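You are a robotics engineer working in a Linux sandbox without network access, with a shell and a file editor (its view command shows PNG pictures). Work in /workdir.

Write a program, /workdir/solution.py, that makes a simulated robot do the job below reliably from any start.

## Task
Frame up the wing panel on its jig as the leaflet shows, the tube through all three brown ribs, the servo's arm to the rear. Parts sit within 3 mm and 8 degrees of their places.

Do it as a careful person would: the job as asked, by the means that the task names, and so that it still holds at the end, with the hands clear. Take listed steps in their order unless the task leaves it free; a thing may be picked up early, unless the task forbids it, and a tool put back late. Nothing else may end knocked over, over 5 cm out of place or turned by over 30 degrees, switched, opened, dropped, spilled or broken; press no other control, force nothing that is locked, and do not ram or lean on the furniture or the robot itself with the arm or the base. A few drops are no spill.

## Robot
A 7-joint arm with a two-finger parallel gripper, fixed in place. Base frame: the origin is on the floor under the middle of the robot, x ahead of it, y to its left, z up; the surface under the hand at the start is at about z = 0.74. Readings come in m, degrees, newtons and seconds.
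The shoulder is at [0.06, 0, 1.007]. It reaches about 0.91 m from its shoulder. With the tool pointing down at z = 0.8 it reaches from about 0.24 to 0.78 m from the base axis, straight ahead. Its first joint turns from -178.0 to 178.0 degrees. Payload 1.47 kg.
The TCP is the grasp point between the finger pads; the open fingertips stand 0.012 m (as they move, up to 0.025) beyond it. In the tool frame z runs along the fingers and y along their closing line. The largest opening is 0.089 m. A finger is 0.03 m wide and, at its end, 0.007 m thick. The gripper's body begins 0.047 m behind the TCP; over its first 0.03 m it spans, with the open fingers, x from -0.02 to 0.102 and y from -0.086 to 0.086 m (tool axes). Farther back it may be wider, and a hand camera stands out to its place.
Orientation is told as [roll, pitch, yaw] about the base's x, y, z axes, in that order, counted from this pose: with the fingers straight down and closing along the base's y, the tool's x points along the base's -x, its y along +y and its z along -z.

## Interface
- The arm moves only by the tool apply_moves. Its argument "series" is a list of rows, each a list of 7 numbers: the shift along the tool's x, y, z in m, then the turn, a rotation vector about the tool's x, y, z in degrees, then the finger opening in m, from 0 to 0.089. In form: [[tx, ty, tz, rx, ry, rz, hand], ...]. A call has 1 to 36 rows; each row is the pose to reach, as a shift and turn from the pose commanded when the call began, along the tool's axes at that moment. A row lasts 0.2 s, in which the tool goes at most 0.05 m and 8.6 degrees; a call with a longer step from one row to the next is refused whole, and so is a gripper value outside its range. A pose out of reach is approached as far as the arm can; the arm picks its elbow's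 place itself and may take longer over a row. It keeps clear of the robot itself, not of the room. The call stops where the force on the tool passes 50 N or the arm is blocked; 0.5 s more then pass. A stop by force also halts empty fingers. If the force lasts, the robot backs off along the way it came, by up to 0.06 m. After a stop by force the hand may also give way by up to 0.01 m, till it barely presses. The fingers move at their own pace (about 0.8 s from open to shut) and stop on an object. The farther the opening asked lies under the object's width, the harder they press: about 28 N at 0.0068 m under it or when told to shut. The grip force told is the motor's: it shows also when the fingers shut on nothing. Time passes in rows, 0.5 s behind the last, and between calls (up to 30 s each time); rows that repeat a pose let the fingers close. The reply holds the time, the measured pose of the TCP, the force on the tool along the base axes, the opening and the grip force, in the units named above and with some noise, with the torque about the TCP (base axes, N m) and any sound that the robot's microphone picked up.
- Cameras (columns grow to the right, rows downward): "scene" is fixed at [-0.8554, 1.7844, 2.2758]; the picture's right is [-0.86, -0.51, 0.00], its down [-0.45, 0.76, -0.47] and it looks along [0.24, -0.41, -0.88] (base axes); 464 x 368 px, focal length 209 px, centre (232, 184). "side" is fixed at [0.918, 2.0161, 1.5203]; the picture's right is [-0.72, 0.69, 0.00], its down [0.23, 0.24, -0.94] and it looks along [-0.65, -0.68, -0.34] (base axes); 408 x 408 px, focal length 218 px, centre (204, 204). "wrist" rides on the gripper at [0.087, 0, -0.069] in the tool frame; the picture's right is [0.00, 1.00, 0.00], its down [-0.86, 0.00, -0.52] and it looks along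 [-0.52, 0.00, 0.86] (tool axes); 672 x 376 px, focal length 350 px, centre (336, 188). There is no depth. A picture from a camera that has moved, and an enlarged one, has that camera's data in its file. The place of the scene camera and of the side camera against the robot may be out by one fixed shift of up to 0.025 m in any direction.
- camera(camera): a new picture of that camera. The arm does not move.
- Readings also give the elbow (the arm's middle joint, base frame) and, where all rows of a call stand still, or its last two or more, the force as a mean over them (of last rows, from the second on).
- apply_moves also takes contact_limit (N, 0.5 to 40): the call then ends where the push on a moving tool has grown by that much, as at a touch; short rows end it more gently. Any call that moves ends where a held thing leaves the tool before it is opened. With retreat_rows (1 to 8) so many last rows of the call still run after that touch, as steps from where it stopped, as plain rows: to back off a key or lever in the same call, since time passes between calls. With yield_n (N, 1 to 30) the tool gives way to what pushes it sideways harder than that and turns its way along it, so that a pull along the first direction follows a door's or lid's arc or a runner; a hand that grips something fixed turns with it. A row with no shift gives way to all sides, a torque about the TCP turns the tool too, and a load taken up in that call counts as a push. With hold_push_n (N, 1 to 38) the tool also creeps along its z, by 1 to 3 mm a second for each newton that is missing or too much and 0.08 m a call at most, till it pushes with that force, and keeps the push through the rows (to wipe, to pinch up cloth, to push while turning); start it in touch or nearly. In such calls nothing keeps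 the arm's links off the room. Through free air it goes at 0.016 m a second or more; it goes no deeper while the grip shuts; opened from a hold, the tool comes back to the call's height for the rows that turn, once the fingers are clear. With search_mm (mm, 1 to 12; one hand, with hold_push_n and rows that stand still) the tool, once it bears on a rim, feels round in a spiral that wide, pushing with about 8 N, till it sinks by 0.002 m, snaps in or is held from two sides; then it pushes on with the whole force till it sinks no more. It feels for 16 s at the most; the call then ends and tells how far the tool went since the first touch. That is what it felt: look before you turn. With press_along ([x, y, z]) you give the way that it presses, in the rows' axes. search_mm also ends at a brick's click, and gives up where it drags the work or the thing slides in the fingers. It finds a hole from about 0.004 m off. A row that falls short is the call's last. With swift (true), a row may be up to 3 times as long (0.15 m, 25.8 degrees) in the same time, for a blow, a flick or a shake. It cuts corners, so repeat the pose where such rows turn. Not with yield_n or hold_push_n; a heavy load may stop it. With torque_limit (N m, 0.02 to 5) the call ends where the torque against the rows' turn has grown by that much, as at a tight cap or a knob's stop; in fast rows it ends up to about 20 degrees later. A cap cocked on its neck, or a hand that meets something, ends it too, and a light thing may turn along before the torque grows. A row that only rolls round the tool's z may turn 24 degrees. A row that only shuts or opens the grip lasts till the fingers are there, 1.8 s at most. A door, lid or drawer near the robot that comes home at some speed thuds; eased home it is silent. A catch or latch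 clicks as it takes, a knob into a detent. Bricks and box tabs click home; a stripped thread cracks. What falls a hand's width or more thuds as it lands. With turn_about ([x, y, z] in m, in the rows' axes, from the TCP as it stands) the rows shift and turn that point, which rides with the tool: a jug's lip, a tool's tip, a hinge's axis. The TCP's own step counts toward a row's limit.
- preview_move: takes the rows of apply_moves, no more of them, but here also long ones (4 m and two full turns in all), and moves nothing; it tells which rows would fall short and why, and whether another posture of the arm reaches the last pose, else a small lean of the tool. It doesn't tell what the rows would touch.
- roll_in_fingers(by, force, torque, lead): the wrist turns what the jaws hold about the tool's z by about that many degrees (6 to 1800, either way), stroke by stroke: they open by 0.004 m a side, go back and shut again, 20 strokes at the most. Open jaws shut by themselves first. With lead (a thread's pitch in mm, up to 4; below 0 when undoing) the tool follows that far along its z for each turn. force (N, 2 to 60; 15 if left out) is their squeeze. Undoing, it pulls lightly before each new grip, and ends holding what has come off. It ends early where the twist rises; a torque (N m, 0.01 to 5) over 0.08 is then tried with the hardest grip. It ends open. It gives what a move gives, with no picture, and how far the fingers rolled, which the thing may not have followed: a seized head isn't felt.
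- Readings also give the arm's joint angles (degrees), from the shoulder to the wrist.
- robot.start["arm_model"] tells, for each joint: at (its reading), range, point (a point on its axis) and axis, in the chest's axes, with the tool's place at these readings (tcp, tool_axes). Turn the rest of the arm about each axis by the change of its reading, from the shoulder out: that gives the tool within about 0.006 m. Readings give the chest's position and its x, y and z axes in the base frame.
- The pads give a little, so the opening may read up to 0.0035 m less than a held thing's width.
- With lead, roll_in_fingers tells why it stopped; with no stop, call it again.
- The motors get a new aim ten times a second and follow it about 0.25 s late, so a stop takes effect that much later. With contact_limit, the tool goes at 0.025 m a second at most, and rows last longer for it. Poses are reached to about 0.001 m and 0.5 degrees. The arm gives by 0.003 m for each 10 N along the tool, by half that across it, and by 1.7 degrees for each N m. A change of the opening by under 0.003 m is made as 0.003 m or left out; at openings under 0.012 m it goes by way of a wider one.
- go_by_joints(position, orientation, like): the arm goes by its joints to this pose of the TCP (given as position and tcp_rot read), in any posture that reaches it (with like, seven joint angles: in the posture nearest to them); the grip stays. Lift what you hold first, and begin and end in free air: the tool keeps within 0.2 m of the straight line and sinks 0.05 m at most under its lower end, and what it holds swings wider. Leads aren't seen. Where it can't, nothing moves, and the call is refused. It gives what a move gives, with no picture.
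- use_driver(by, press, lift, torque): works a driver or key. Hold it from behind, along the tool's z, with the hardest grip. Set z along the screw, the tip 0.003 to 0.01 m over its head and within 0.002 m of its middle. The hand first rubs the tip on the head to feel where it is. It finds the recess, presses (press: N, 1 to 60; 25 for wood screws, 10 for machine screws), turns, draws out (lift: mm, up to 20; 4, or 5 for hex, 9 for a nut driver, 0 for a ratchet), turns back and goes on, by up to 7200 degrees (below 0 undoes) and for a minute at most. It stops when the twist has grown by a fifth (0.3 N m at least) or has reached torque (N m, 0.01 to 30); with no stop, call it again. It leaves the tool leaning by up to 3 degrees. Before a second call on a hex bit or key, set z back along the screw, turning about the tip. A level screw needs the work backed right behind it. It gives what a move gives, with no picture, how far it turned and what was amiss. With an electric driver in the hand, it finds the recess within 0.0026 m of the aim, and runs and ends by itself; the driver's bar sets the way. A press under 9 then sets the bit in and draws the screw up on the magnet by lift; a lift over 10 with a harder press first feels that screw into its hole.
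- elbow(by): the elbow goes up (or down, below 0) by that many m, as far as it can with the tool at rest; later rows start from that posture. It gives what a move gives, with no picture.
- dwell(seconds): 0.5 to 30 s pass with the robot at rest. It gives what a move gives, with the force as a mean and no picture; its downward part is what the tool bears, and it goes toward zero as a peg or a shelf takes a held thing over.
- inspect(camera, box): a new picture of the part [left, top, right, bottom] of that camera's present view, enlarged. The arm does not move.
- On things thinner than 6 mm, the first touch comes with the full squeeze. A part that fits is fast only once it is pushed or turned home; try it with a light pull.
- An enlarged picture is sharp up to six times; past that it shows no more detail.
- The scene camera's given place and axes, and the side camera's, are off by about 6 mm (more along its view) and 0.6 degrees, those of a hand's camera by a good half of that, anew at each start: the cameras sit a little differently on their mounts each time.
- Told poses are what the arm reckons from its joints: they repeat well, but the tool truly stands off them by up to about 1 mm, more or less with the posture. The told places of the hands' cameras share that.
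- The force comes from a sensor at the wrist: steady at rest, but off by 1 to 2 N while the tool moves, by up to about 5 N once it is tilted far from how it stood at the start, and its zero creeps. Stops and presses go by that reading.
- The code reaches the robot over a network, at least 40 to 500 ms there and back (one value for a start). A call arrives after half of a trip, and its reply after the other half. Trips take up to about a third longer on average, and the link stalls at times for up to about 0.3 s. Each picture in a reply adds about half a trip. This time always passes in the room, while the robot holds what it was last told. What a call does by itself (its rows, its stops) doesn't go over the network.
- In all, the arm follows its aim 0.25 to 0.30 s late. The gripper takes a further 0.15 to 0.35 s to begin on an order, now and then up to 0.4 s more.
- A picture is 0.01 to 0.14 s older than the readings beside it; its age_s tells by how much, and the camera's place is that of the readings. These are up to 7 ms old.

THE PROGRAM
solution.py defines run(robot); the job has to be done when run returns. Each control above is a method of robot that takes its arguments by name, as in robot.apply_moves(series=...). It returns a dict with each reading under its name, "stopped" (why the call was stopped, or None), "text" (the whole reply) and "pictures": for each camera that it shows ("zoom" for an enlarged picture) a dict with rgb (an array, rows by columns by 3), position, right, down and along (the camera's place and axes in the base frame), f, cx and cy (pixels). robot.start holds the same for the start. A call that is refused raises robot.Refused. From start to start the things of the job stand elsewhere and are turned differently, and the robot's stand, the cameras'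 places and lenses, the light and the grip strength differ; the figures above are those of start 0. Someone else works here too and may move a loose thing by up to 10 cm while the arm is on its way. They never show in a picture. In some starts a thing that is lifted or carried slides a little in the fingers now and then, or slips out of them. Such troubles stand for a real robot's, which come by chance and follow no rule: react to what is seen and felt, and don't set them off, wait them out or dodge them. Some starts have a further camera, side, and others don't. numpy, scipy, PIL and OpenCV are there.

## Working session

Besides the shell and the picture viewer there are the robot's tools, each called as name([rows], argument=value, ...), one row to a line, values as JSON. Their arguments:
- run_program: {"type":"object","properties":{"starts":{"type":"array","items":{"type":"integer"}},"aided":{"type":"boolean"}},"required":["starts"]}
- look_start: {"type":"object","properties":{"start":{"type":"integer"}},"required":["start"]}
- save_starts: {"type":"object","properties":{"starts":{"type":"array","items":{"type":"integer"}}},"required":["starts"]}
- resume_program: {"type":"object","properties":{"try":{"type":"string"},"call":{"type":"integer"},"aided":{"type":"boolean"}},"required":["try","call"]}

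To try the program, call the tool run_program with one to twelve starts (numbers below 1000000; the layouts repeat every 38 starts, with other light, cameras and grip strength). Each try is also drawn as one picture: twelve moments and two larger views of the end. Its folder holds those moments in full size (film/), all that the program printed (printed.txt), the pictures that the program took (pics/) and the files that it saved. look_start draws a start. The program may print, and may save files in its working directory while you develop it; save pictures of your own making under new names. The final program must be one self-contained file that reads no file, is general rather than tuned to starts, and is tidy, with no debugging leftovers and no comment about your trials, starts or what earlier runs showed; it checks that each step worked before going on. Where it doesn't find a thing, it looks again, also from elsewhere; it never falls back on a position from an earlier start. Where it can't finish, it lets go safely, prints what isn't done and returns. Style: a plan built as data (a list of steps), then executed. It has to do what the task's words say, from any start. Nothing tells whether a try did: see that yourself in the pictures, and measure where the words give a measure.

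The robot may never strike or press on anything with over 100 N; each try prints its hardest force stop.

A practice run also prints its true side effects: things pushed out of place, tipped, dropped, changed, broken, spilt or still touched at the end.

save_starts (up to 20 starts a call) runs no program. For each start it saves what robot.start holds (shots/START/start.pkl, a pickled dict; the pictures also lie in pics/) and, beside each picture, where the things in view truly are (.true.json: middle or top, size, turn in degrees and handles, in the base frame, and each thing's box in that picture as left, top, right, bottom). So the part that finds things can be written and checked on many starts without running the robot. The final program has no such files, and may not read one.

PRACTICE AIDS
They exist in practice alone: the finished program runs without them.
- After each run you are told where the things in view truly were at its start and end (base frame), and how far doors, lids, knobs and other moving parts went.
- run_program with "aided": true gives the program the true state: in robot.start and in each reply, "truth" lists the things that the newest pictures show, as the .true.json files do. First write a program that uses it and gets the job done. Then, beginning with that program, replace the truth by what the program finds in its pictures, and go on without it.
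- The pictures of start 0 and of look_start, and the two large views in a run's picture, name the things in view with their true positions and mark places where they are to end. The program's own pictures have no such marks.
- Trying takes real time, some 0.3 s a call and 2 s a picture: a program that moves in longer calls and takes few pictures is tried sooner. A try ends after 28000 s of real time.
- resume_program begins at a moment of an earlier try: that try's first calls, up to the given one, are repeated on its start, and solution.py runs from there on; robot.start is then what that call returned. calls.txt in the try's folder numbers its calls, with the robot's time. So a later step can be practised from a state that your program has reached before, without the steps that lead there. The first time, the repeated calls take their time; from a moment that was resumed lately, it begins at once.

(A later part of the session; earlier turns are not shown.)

View /workdir/dev/m2.png

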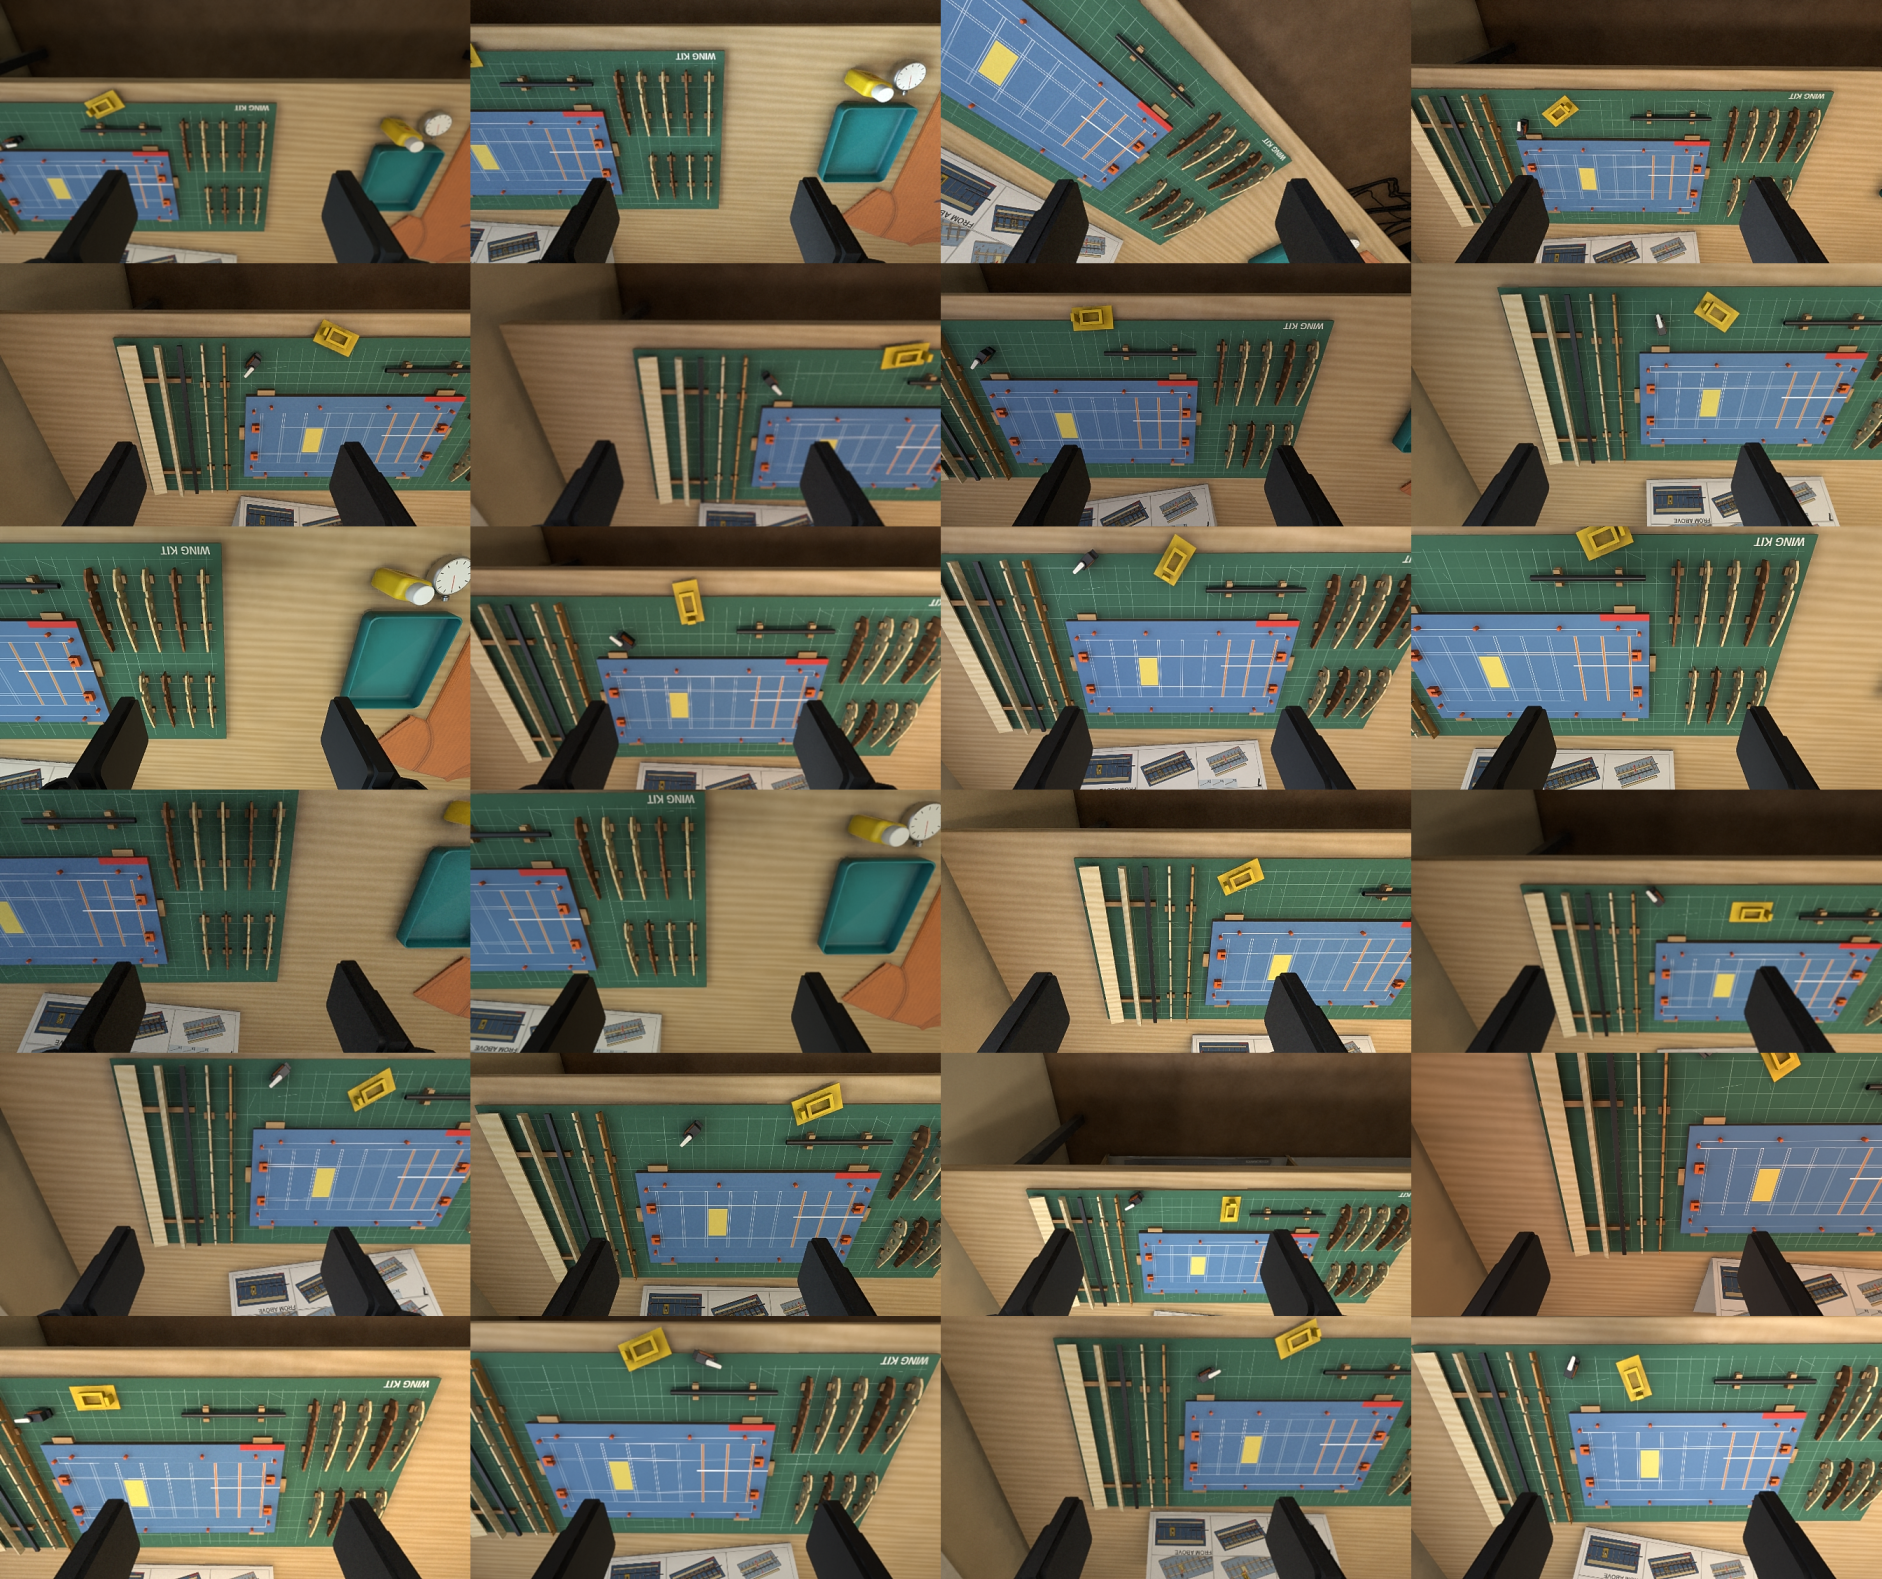

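```bash
cd /workdir; cat > dev/base.py <<'E'
import numpy as np, cv2, pickle, time
from scipy.spatial.transform import Rotation as Rot
R0=np.diag([-1.,1,-1])
def rmat(rpy): return Rot.from_euler('xyz',rpy,degrees=True).as_matrix()@R0
class Arm:
    def __init__(s,robot):
        s.r=robot; s.last=robot.start; s.sync(); s.hand=0.089; s.n=0
    def sync(s):
        s.p=np.array(s.last['position']); s.R=rmat(s.last['tcp_rot'])
    def move(s,p=None,R=None,hand=None,step=0.045,ang=8.0,hold=0,**kw):
        p=s.p if p is None else np.array(p,float); R=s.R if R is None else R
        if hand is not None: s.hand=hand
        while True:
            d=s.R.T@(p-s.p); rv=Rot.from_matrix(s.R.T@R).as_rotvec(degrees=True)
            n=max(1,int(np.ceil(max(np.linalg.norm(d)/step,np.linalg.norm(rv)/ang))))
            m=min(n,36-hold)
            rows=[[*(d*k/n),*(rv*k/n),s.hand] for k in range(1,m+1)]
            rows+= [rows[-1]]*hold
            s.last=s.r.apply_moves(series=[[float(v) for v in r] for r in rows],**kw)
            if s.last['stopped']:
                print('STOP',s.last['stopped']); s.sync(); return s.last
            s.p=s.p+s.R@(d*m/n); s.R=s.R@Rot.from_rotvec(rv*m/n,degrees=True).as_matrix()
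            if m==n: return s.last
    def save(s,name,rep):
        pickle.dump(dict(rep),open(name+'.pkl','wb'))
        for c,p in rep['pictures'].items():
            cv2.imwrite(f'{name}_{c}.png',p['rgb'][:,:,::-1])
E
cat dev/base.py > solution.py; cat >> solution.py <<'E'
def run(robot):
    a=Arm(robot)
    r=a.move([0.62,0.0,1.02],rmat([0,-15,0]))
    print(r['text']); print(r.keys(), r['pictures'].keys())
    r=robot.camera(camera='wrist'); print(r['text']); a.save('leaf',r)
    for i,b in enumerate([[0,0,336,188],[336,0,672,188],[168,0,504,188],[168,150,504,338],[200,50,312,113]]):
        r=robot.inspect(camera='wrist',box=b); print(r['text']); a.save(f'leaf{i}',r)
        print({k:(v if k!='rgb' else v.shape) for k,v in r['pictures']['zoom'].items()})
E
```

```text
(no output)
```

run_program(starts=[0], aided=true)

```text
start 0: the program ran to its end; ended at 3 s after 7 calls; force stops 0; side effects: none; picture: runs/004_start0/film.png
truly, at the start (base frame, m): tall slotted spar middle [0.5, -0.316, 0.757], turned 0.0 degrees; root rib middle [0.411, 0.248, 0.761], turned -90.0 degrees; root rib middle [0.576, 0.211, 0.761], turned -90.0 degrees; root rib middle [0.411, 0.137, 0.761], turned -90.0 degrees; wing rib middle [0.411, 0.285, 0.761], turned -90.0 degrees; wing rib middle [0.411, 0.211, 0.761], turned -90.0 degrees; wing rib middle [0.411, 0.174, 0.761], turned -90.0 degrees; wing rib middle [0.576, 0.285, 0.761], turned -90.0 degrees; wing rib middle [0.576, 0.248, 0.761], turned -90.0 degrees; wing rib middle [0.576, 0.174, 0.761], turned -90.0 degrees; carbon joiner tube middle [0.37, 0.02, 0.761], turned -90.0 degrees; carbon top spar middle [0.5, -0.384, 0.762], turned 0.0 degrees; leading edge strip middle [0.5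, -0.418, 0.766], turned 0.0 degrees; trailing edge strip middle [0.5, -0.464, 0.763], turned 0.0 degrees; sunscreen middle [0.365, 0.535, 0.781], turned -100.0 degrees; wing jig middle [0.52, -0.09, 0.759], turned -90.0 degrees
truly, at the end (base frame, m): tall slotted spar middle [0.5, -0.316, 0.757], turned 0.0 degrees; root rib middle [0.576, 0.211, 0.761], turned -90.0 degrees; wing rib middle [0.411, 0.285, 0.761], turned -90.0 degrees; wing rib middle [0.576, 0.285, 0.761], turned -90.0 degrees; wing rib middle [0.576, 0.248, 0.761], turned -90.0 degrees; wing rib middle [0.576, 0.174, 0.761], turned -90.0 degrees; carbon top spar middle [0.5, -0.384, 0.762], turned 0.0 degrees; leading edge strip middle [0.5, -0.418, 0.766], turned 0.0 degrees; trailing edge strip middle [0.5, -0.464, 0.763], turned 0.0 degrees; wing panel leaflet middle [0.811, -0.043, 0.873], turned -88.0 degrees; wing jig middle [0.52, -0.09, 0.759], turned -90.0 degrees; green kit board middle [0.5, -0.09, 0.751], turned -90.0 degrees
time: 2.8
position: [0.6201, 0.0005, 1.0198]
tcp_rot: [-0.1, -14.7, 0.3]
contact_force: [-0.1, 0.3, -0.3]
moment: [-0.01, -0.03, -0.01]
grip_width: 0.0888
gripper_force: 0.1
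joint angles: [107.9, -43.7, -84.6, 103.4, -51.7, 71.5, -147.5]
elbow: [0.171, -0.1732, 1.2219]
joints allow a turn about the tool's z of: [350.0, -30.0]
chest position: [-0.0, 0.0001, 1.0071]
chest axes: [[1.0, -0.0001, 0.0], [0.0001, 1.0, -0.0001], [0.0, 0.0001, 1.0]]
dict_keys(['stopped', 'text', 'time', 'position', 'tcp_rot', 'contact_force', 'moment', 'grip_width', 'gripper_force', 'joint angles', 'elbow', "joints allow a turn about the tool's z of", 'chest position', 'chest axes', 'truth', 'pictures']) dict_keys([])
taken
2.00 times; it has an f, cx and cy of its own
{'position': array([ 0.5176, -0.0016,  1.0653]), 'right': array([ 3.0e-04,  1.0e+00, -1.1e-03]), 'down': array([6.961e-01, 6.000e-04, 7.179e-01]), 'along': array([ 0.7179, -0.0009, -0.6961]), 'f': 699.8, 'cx': 672.0, 'cy': 376.0, 'age_s': 0.04, 'rgb': (376, 672, 3)}
2.00 times; it has an f, cx and cy of its own
{'position': array([ 0.5175, -0.0013,  1.0653]), 'right': array([-2.0e-04,  1.0e+00, -1.1e-03]), 'down': array([0.6958, 0.0009, 0.7183]), 'along': array([ 7.183e-01, -6.000e-04, -6.958e-01]), 'f': 699.8, 'cx': 0.0, 'cy': 376.0, 'age_s': 0.04, 'rgb': (376, 672, 3)}
2.00 times; it has an f, cx and cy of its own
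{'position': array([ 0.5174, -0.0011,  1.0653]), 'right': array([-4.0e-04,  1.0e+00, -1.4e-03]), 'down': array([0.6956, 0.0013, 0.7184]), 'along': array([ 7.184e-01, -7.000e-04, -6.956e-01]), 'f': 699.8, 'cx': 336.0, 'cy': 376.0, 'age_s': 0.03, 'rgb': (376, 672, 3)}
2.00 times; it has an f, cx and cy of its own
{'position': array([ 0.5174, -0.0011,  1.0652]), 'right': array([-5.0e-04,  1.0e+00, -1.8e-03]), 'down': array([0.6954, 0.0016, 0.7186]), 'along': array([ 0.7186, -0.0008, -0.6954]), 'f': 699.8, 'cx': 336.0, 'cy': 76.0, 'age_s': 0.03, 'rgb': (376, 672, 3)}
5.97 times; it has an f, cx and cy of its own
{'position': array([ 5.1730e-01, -1.0000e-03,  1.0652e+00]), 'right': array([-6.0e-04,  1.0e+00, -1.9e-03]), 'down': array([0.6953, 0.0018, 0.7187]), 'along': array([ 0.7187, -0.0008, -0.6953]), 'f': 2088.2, 'cx': 813.5, 'cy': 823.6, 'age_s': 0.03, 'rgb': (376, 672, 3)}
```

```bash
cd /workdir; ls -R runs/004_start0 | head -50; cat runs/004_start0/calls.txt
```

```text
runs/004_start0:
calls.txt
film
film.png
leaf.pkl
leaf0.pkl
leaf0_zoom.png
leaf1.pkl
leaf1_zoom.png
leaf2.pkl
leaf2_zoom.png
leaf3.pkl
leaf3_zoom.png
leaf4.pkl
leaf4_zoom.png
leaf_wrist.png
pics
printed.txt
solution.py

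runs/004_start0/film:
00_0s.png
01_0s.png
02_0s.png
03_0s.png
04_0s.png
05_0s.png
06_3s.png
07_3s.png
08_3s.png
09_3s.png
10_3s.png
11_3s.png

runs/004_start0/pics:
000_scene.json
000_scene.png
000_side.json
000_side.png
000_wrist.json
000_wrist.png
002_wrist.json
002_wrist.png
003_zoom.json
003_zoom.png
004_zoom.json
004_zoom.png
005_zoom.json
005_zoom.png
006_zoom.json
1 2.8 s apply_moves
2 2.9 s camera
3 3.0 s inspect
4 3.1 s inspect
5 3.2 s inspect
6 3.3 s inspect
7 3.4 s inspect
```

View /workdir/runs/004_start0/film.png

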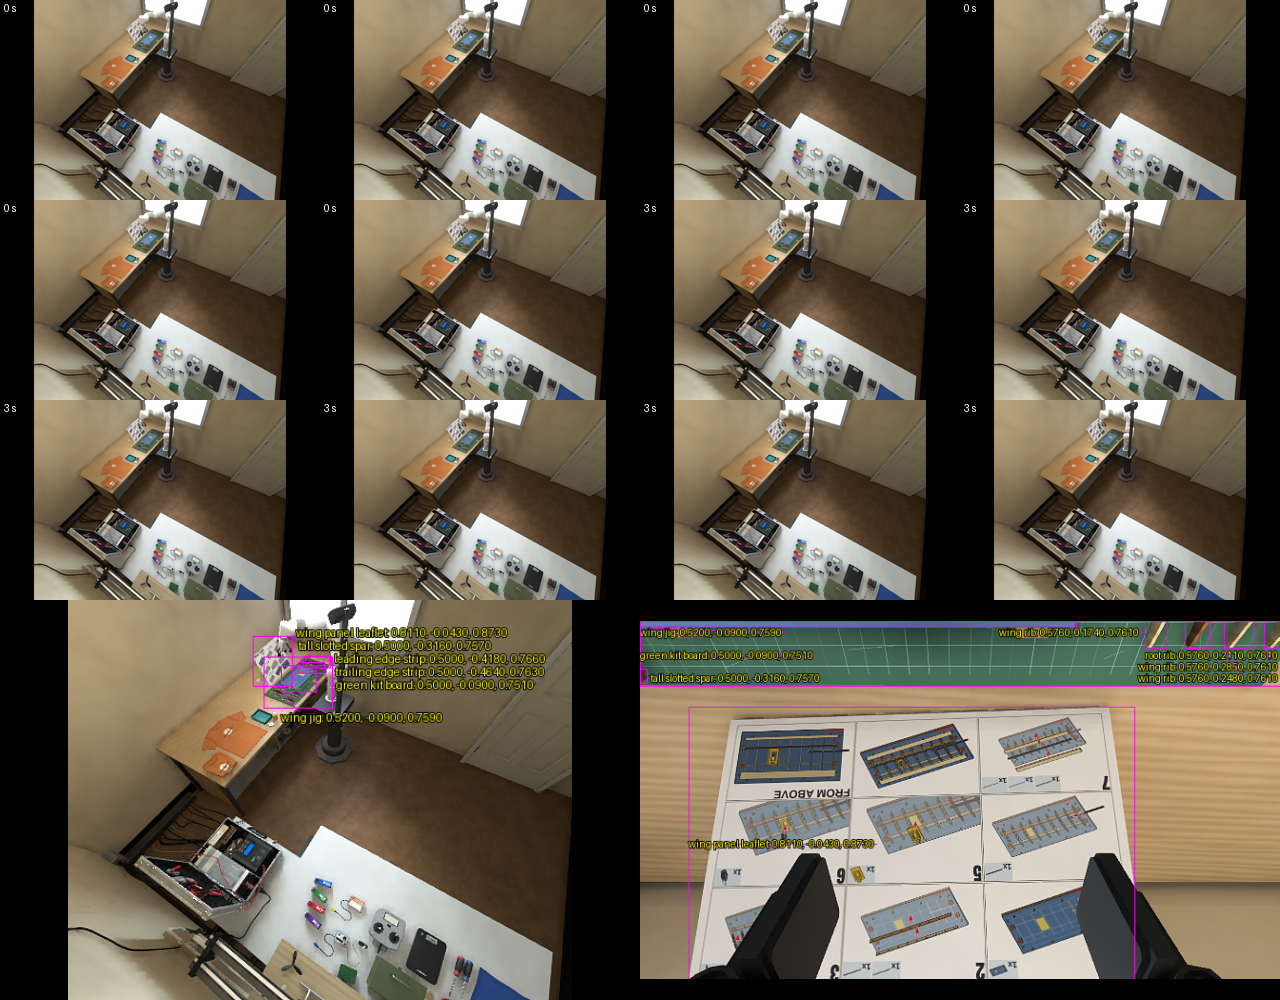

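```bash
cd /workdir; cat >> dev/base.py <<'E'
CAM=np.array([0.087,0,-0.069])
def proj(pic,P):
    d=np.asarray(P)-pic['position']
    z=d@pic['along']
    return np.stack([pic['cx']+pic['f']*(d@pic['right'])/z,pic['cy']+pic['f']*(d@pic['down'])/z],-1)
E
cat dev/base.py > solution.py; cat >> solution.py <<'E'
def run(robot):
    a=Arm(robot)
    R=rmat([0,-38,0])
    cam=np.array([0.47,-0.04,1.08])
    r=a.move(cam-R@CAM,R,hold=3)
    print(r['text'])
    r=robot.camera(camera='wrist'); print([t for t in r['truth'] if 'leaf' in t['name']] if isinstance(r['truth'],list) else r['truth']); a.save('leaf',r)
    for i in range(3):
        for j in range(5):
            b=[180+i*100,j*62,180+i*100+125,j*62+70]
            r=robot.inspect(camera='wrist',box=b); a.save(f'leaf{i}{j}',r)
E
```

```text
(no output)
```

run_program(starts=[0], aided=true)

```text
start 0: the program ran to its end; ended at 4 s after 17 calls; force stops 0; side effects: none; picture: runs/005_start0/film.png
truly, at the start (base frame, m): tall slotted spar middle [0.5, -0.316, 0.757], turned 0.0 degrees; root rib middle [0.411, 0.248, 0.761], turned -90.0 degrees; root rib middle [0.576, 0.211, 0.761], turned -90.0 degrees; root rib middle [0.411, 0.137, 0.761], turned -90.0 degrees; wing rib middle [0.411, 0.285, 0.761], turned -90.0 degrees; wing rib middle [0.411, 0.211, 0.761], turned -90.0 degrees; wing rib middle [0.411, 0.174, 0.761], turned -90.0 degrees; wing rib middle [0.576, 0.285, 0.761], turned -90.0 degrees; wing rib middle [0.576, 0.248, 0.761], turned -90.0 degrees; wing rib middle [0.576, 0.174, 0.761], turned -90.0 degrees; carbon joiner tube middle [0.37, 0.02, 0.761], turned -90.0 degrees; carbon top spar middle [0.5, -0.384, 0.762], turned 0.0 degrees; leading edge strip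 middle [0.5, -0.418, 0.766], turned 0.0 degrees; trailing edge strip middle [0.5, -0.464, 0.763], turned 0.0 degrees; sunscreen middle [0.365, 0.535, 0.781], turned -100.0 degrees; wing jig middle [0.52, -0.09, 0.759], turned -90.0 degrees
truly, at the end (base frame, m): tall slotted spar middle [0.5, -0.316, 0.757], turned 0.0 degrees; root rib middle [0.576, 0.211, 0.761], turned -90.0 degrees; wing rib middle [0.411, 0.285, 0.761], turned -90.0 degrees; wing rib middle [0.576, 0.285, 0.761], turned -90.0 degrees; wing rib middle [0.576, 0.174, 0.761], turned -90.0 degrees; carbon top spar middle [0.5, -0.384, 0.762], turned 0.0 degrees; leading edge strip middle [0.5, -0.418, 0.766], turned 0.0 degrees; trailing edge strip middle [0.5, -0.464, 0.763], turned 0.0 degrees; wing jig middle [0.52, -0.09, 0.759], turned -90.0 degrees; wing panel leaflet middle [0.811, -0.043, 0.873], turned -88.0 degrees; green kit board middle [0.5, -0.09, 0.751], turned -90.0 degrees
time: 2.6
position: [0.581, -0.0401, 1.0795]
tcp_rot: [0.1, -38.1, 0.0]
contact_force: [-0.4, -0.1, -0.2]
mean force: [0.08, -0.27, 0.1]
moment: [0.02, -0.07, 0.01]
grip_width: 0.0888
gripper_force: 0.0
joint angles: [52.1, -27.3, -52.0, 129.6, -35.9, 32.8, -159.5]
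elbow: [0.0279, -0.1089, 1.282]
joints allow a turn about the tool's z of: [360.0, -30.0]
chest position: [-0.0, 0.0, 1.0071]
chest axes: [[1.0, 0.0, 0.0], [0.0, 1.0, 0.0], [0.0, 0.0, 1.0]]
[{'name': 'wing panel leaflet', 'centre': [0.811, -0.043, 0.873], 'size': [0.42, 0.193, 0.265], 'yaw': -88.0, 'tilt': 0, 'foot_top_z': [0.74, 1.005]}]
```

```bash
cd /workdir; python3 - <<'E'
import pickle,cv2,numpy as np
S=5.0
M=np.zeros((376*5,672*5,3),np.uint8)
w=cv2.imread('runs/005_start0/leaf_wrist.png'); M=cv2.resize(w,None,fx=5,fy=5,interpolation=cv2.INTER_CUBIC)
for i in range(3):
  for j in range(5):
    p=pickle.load(open(f'runs/005_start0/leaf{i}{j}.pkl','rb'))['pictures']['zoom']
    k=349.9*5/p['f']
    A=np.array([[k,0,336*5-k*p['cx']],[0,k,188*5-k*p['cy']]])
    im=cv2.warpAffine(p['rgb'][:,:,::-1],A,(672*5,376*5)); m=cv2.warpAffine(np.ones(p['rgb'].shape[:2],np.float32),A,(672*5,376*5))>0.999
    M[m]=im[m]
M=M[::-1,::-1]
cv2.imwrite('dev/leaf.png',M[:,500:2900])
cv2.imwrite('dev/leaf_s.png',cv2.resize(M,None,fx=.4,fy=.4,interpolation=cv2.INTER_AREA))
E
```

```text
(no output)
```

View /workdir/dev/leaf.png

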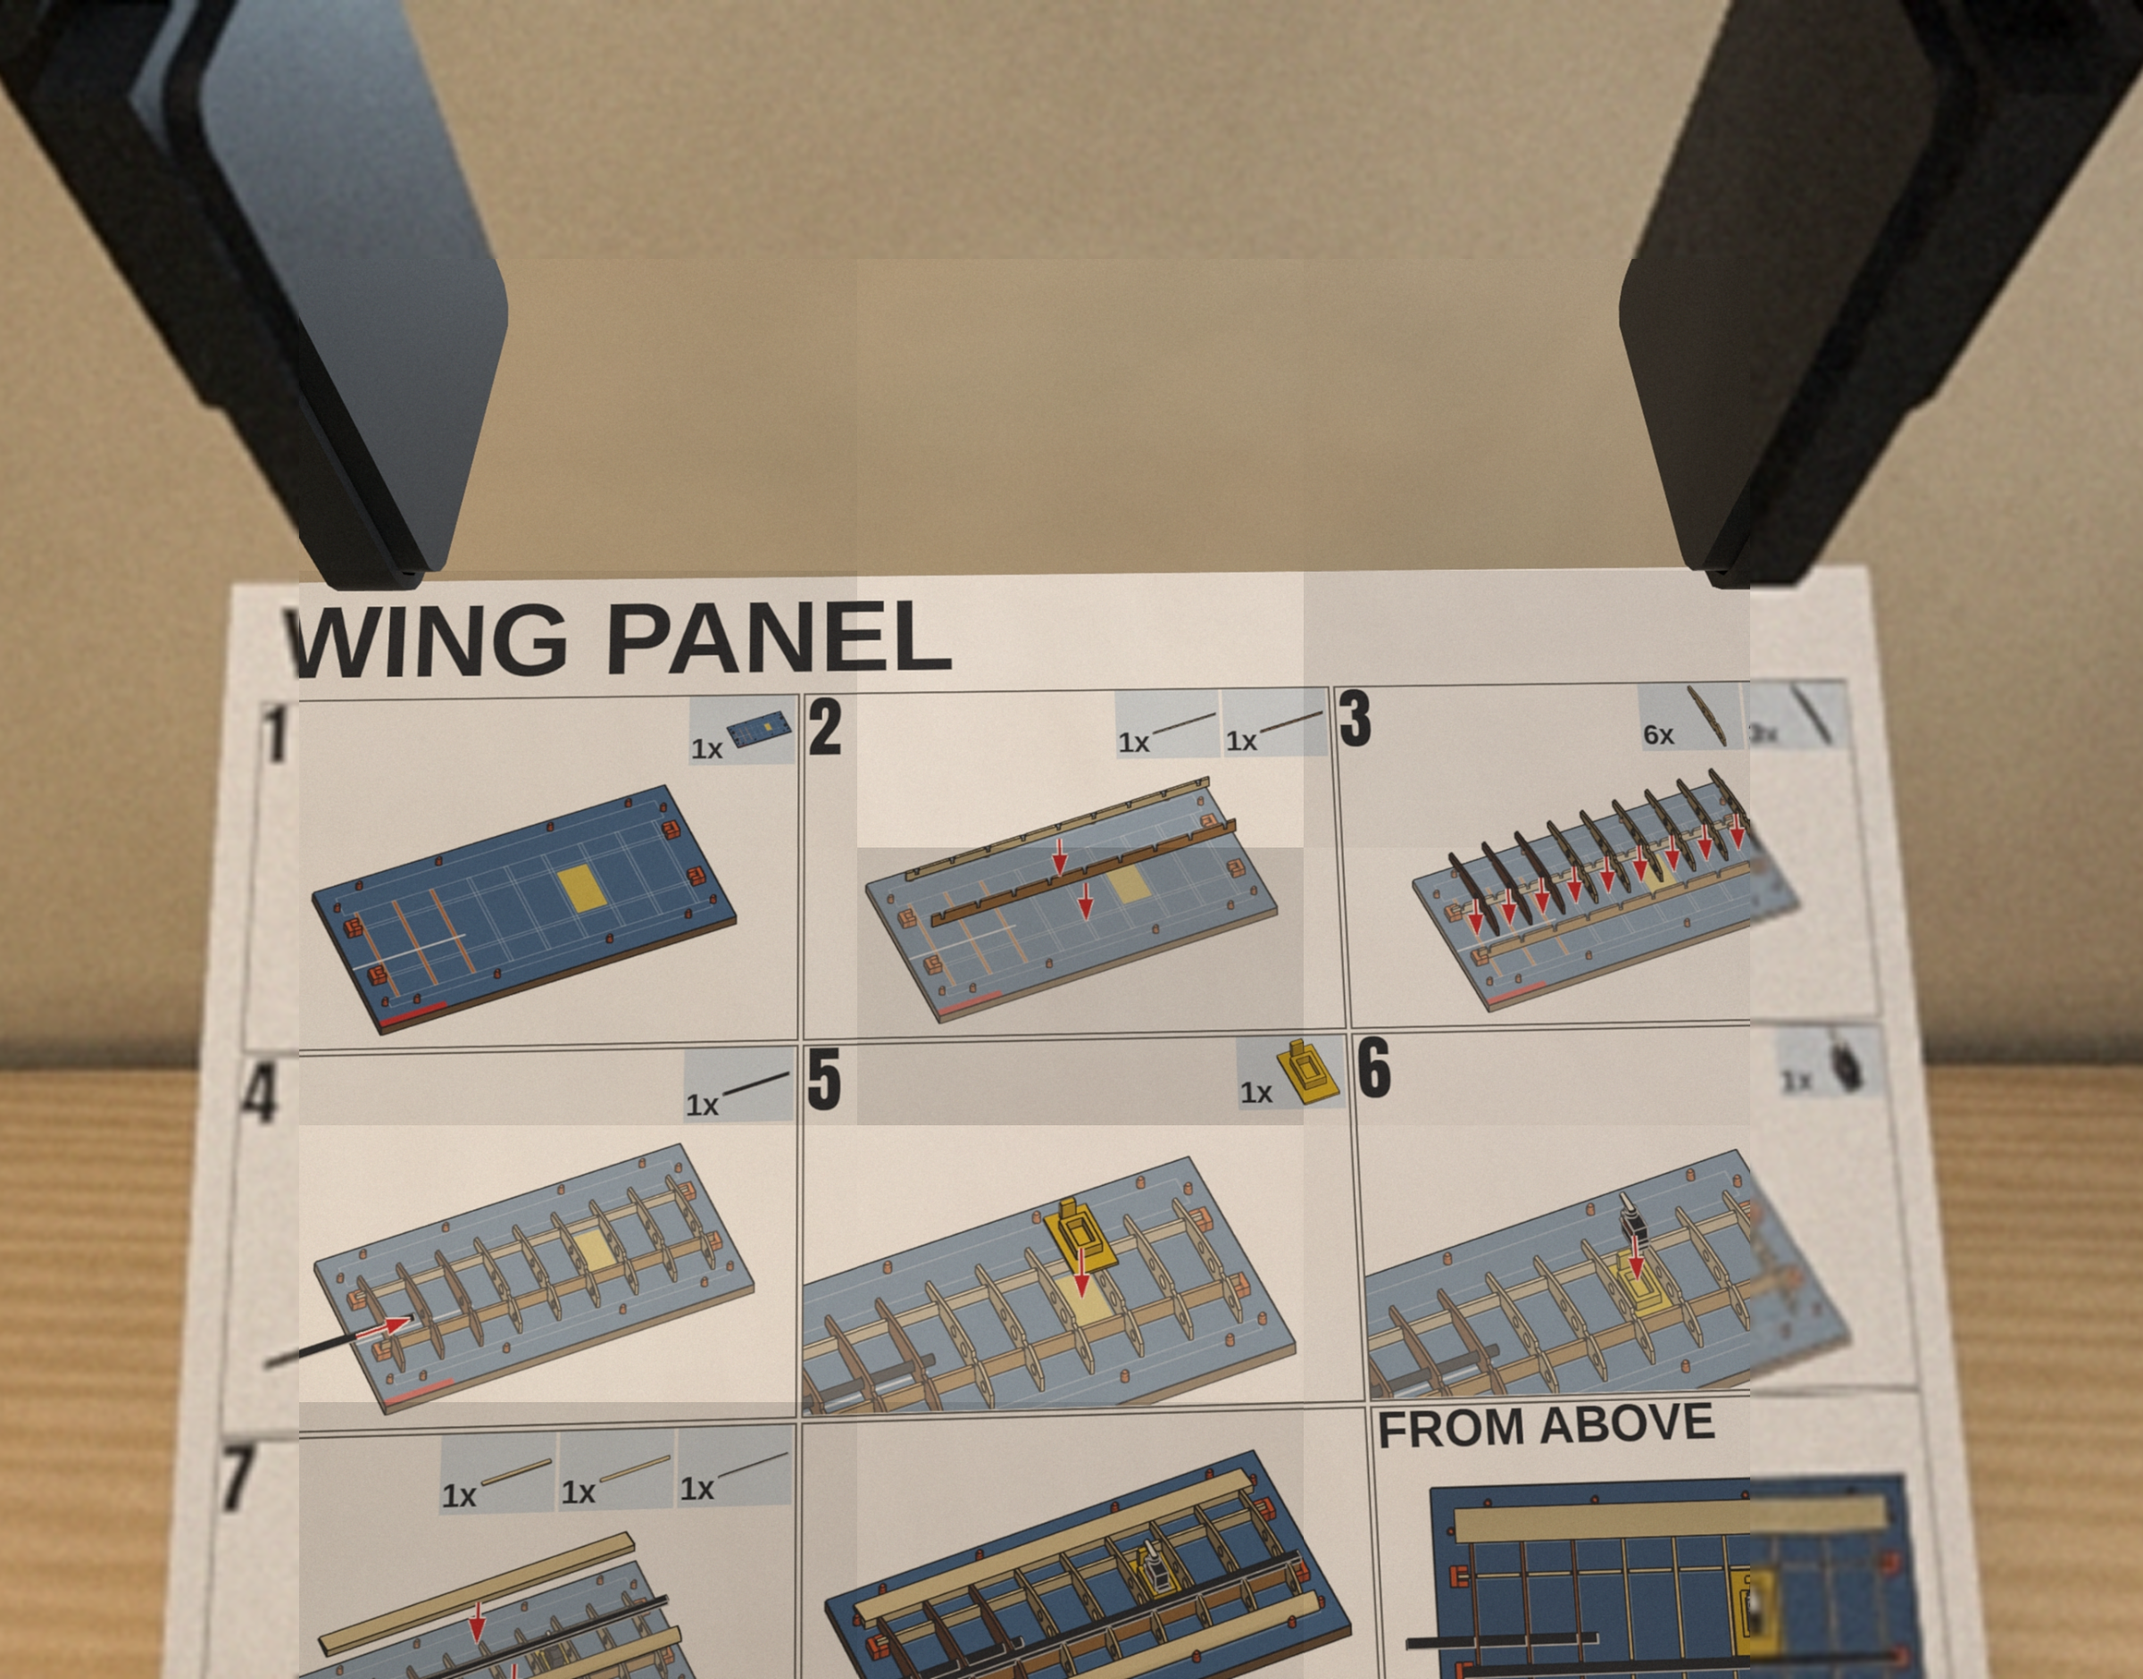

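```bash
cd /workdir; cat >> dev/base.py <<'E'
def mosaic(robot,name,box=(0,0,672,376),Z=3):
    """hi-res picture of the wrist view"""
    w,h=672/Z,376/Z
    xs=np.arange(box[0],box[2]-1,w-4) if box[2]-box[0]>w+1 else [box[0]]
    ys=np.arange(box[1],box[3]-1,h-4) if box[3]-box[1]>h+1 else [box[1]]
    W,H=int((box[2]-box[0])*Z),int((box[3]-box[1])*Z)
    M=np.zeros((H,W,3),np.uint8)
    for x in xs:
        for y in ys:
            x=min(x,box[2]-w); y=min(y,box[3]-h)
            r=robot.inspect(camera='wrist',box=[int(x),int(y),int(x+w),int(y+h)])
            p=r['pictures']['zoom']; k=349.9*Z/p['f']
            cx,cy=(336-box[0])*Z,(188-box[1])*Z
            A=np.array([[k,0,cx-k*p['cx']],[0,k,cy-k*p['cy']]])
            im=cv2.warpAffine(p['rgb'],A,(W,H)); m=cv2.warpAffine(np.ones(p['rgb'].shape[:2],np.float32),A,(W,H))>0.999
            M[m]=im[m]
    q=dict(p); q.update(rgb=M,f=349.9*Z,cx=cx,cy=cy)
    pickle.dump(q,open(name+'.pkl','wb')); cv2.imwrite(name+'.png',M[:,:,::-1])
    return q
def aim(a,target,dist,rpy,up=0.0):
    R=rmat(rpy); along=R@np.array([-0.5166,0,0.8562]); down=R@np.array([-0.8562,0,-0.5166])
    d=along-up*down; d/=np.linalg.norm(d)
    return a.move(np.array(target)-dist*d-R@CAM,R,hold=3)
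E
cat dev/base.py > solution.py; cat >> solution.py <<'E'
def run(robot):
    a=Arm(robot)
    aim(a,[0.79,-0.04,0.85],0.36,[0,-25,0],0.15)
    mosaic(robot,'leaf',(130,40,542,280),5)
    aim(a,[0.52,-0.09,0.756],0.26,[0,31,0],0.15)
    mosaic(robot,'jig',(40,0,632,300),4)
    aim(a,[0.49,0.21,0.756],0.26,[0,31,0],0.0)
    mosaic(robot,'ribs',(180,0,492,376),4)
E
```

```text
(no output)
```

run_program(starts=[0])

```text
start 0: the program ran to its end; ended at 13 s after 45 calls; force stops 0; side effects: none; picture: runs/006_start0/film.png
truly, at the start (base frame, m): tall slotted spar middle [0.5, -0.316, 0.757], turned 0.0 degrees; root rib middle [0.411, 0.248, 0.761], turned -90.0 degrees; root rib middle [0.576, 0.211, 0.761], turned -90.0 degrees; root rib middle [0.411, 0.137, 0.761], turned -90.0 degrees; wing rib middle [0.411, 0.285, 0.761], turned -90.0 degrees; wing rib middle [0.411, 0.211, 0.761], turned -90.0 degrees; wing rib middle [0.411, 0.174, 0.761], turned -90.0 degrees; wing rib middle [0.576, 0.285, 0.761], turned -90.0 degrees; wing rib middle [0.576, 0.248, 0.761], turned -90.0 degrees; wing rib middle [0.576, 0.174, 0.761], turned -90.0 degrees; carbon joiner tube middle [0.37, 0.02, 0.761], turned -90.0 degrees; carbon top spar middle [0.5, -0.384, 0.762], turned 0.0 degrees; leading edge strip middle [0.5, -0.418, 0.766], turned 0.0 degrees; trailing edge strip middle [0.5, -0.464, 0.763], turned 0.0 degrees; sunscreen middle [0.365, 0.535, 0.781], turned -100.0 degrees; wing jig middle [0.52, -0.09, 0.759], turned -90.0 degrees
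truly, at the end (base frame, m): tall slotted spar middle [0.5, -0.316, 0.757], turned 0.0 degrees; root rib middle [0.411, 0.248, 0.761], turned -90.0 degrees; root rib middle [0.576, 0.211, 0.761], turned -90.0 degrees; root rib middle [0.411, 0.137, 0.761], turned -90.0 degrees; wing rib middle [0.411, 0.285, 0.761], turned -90.0 degrees; wing rib middle [0.411, 0.211, 0.761], turned -90.0 degrees; wing rib middle [0.411, 0.174, 0.761], turned -90.0 degrees; wing rib middle [0.576, 0.285, 0.761], turned -90.0 degrees; wing rib middle [0.576, 0.248, 0.761], turned -90.0 degrees; wing rib middle [0.576, 0.174, 0.761], turned -90.0 degrees; carbon joiner tube middle [0.37, 0.02, 0.761], turned -90.0 degrees; carbon top spar middle [0.5, -0.384, 0.762], turned 0.0 degrees; leading edge strip middle [0.5, -0.418, 0.766], turned 0.0 degrees; trailing edge strip middle [0.5, -0.464, 0.763], turned 0.0 degrees; wing jig middle [0.52, -0.09, 0.759], turned -90.0 degrees; green kit board middle [0.5, -0.09, 0.751], turned -90.0 degrees
```

```bash
cd /workdir; python3 -c "
import cv2
cv2.imwrite('dev/leaf.png',cv2.imread('runs/006_start0/leaf.png')[::-1,::-1])"
```

```text
(no output)
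```

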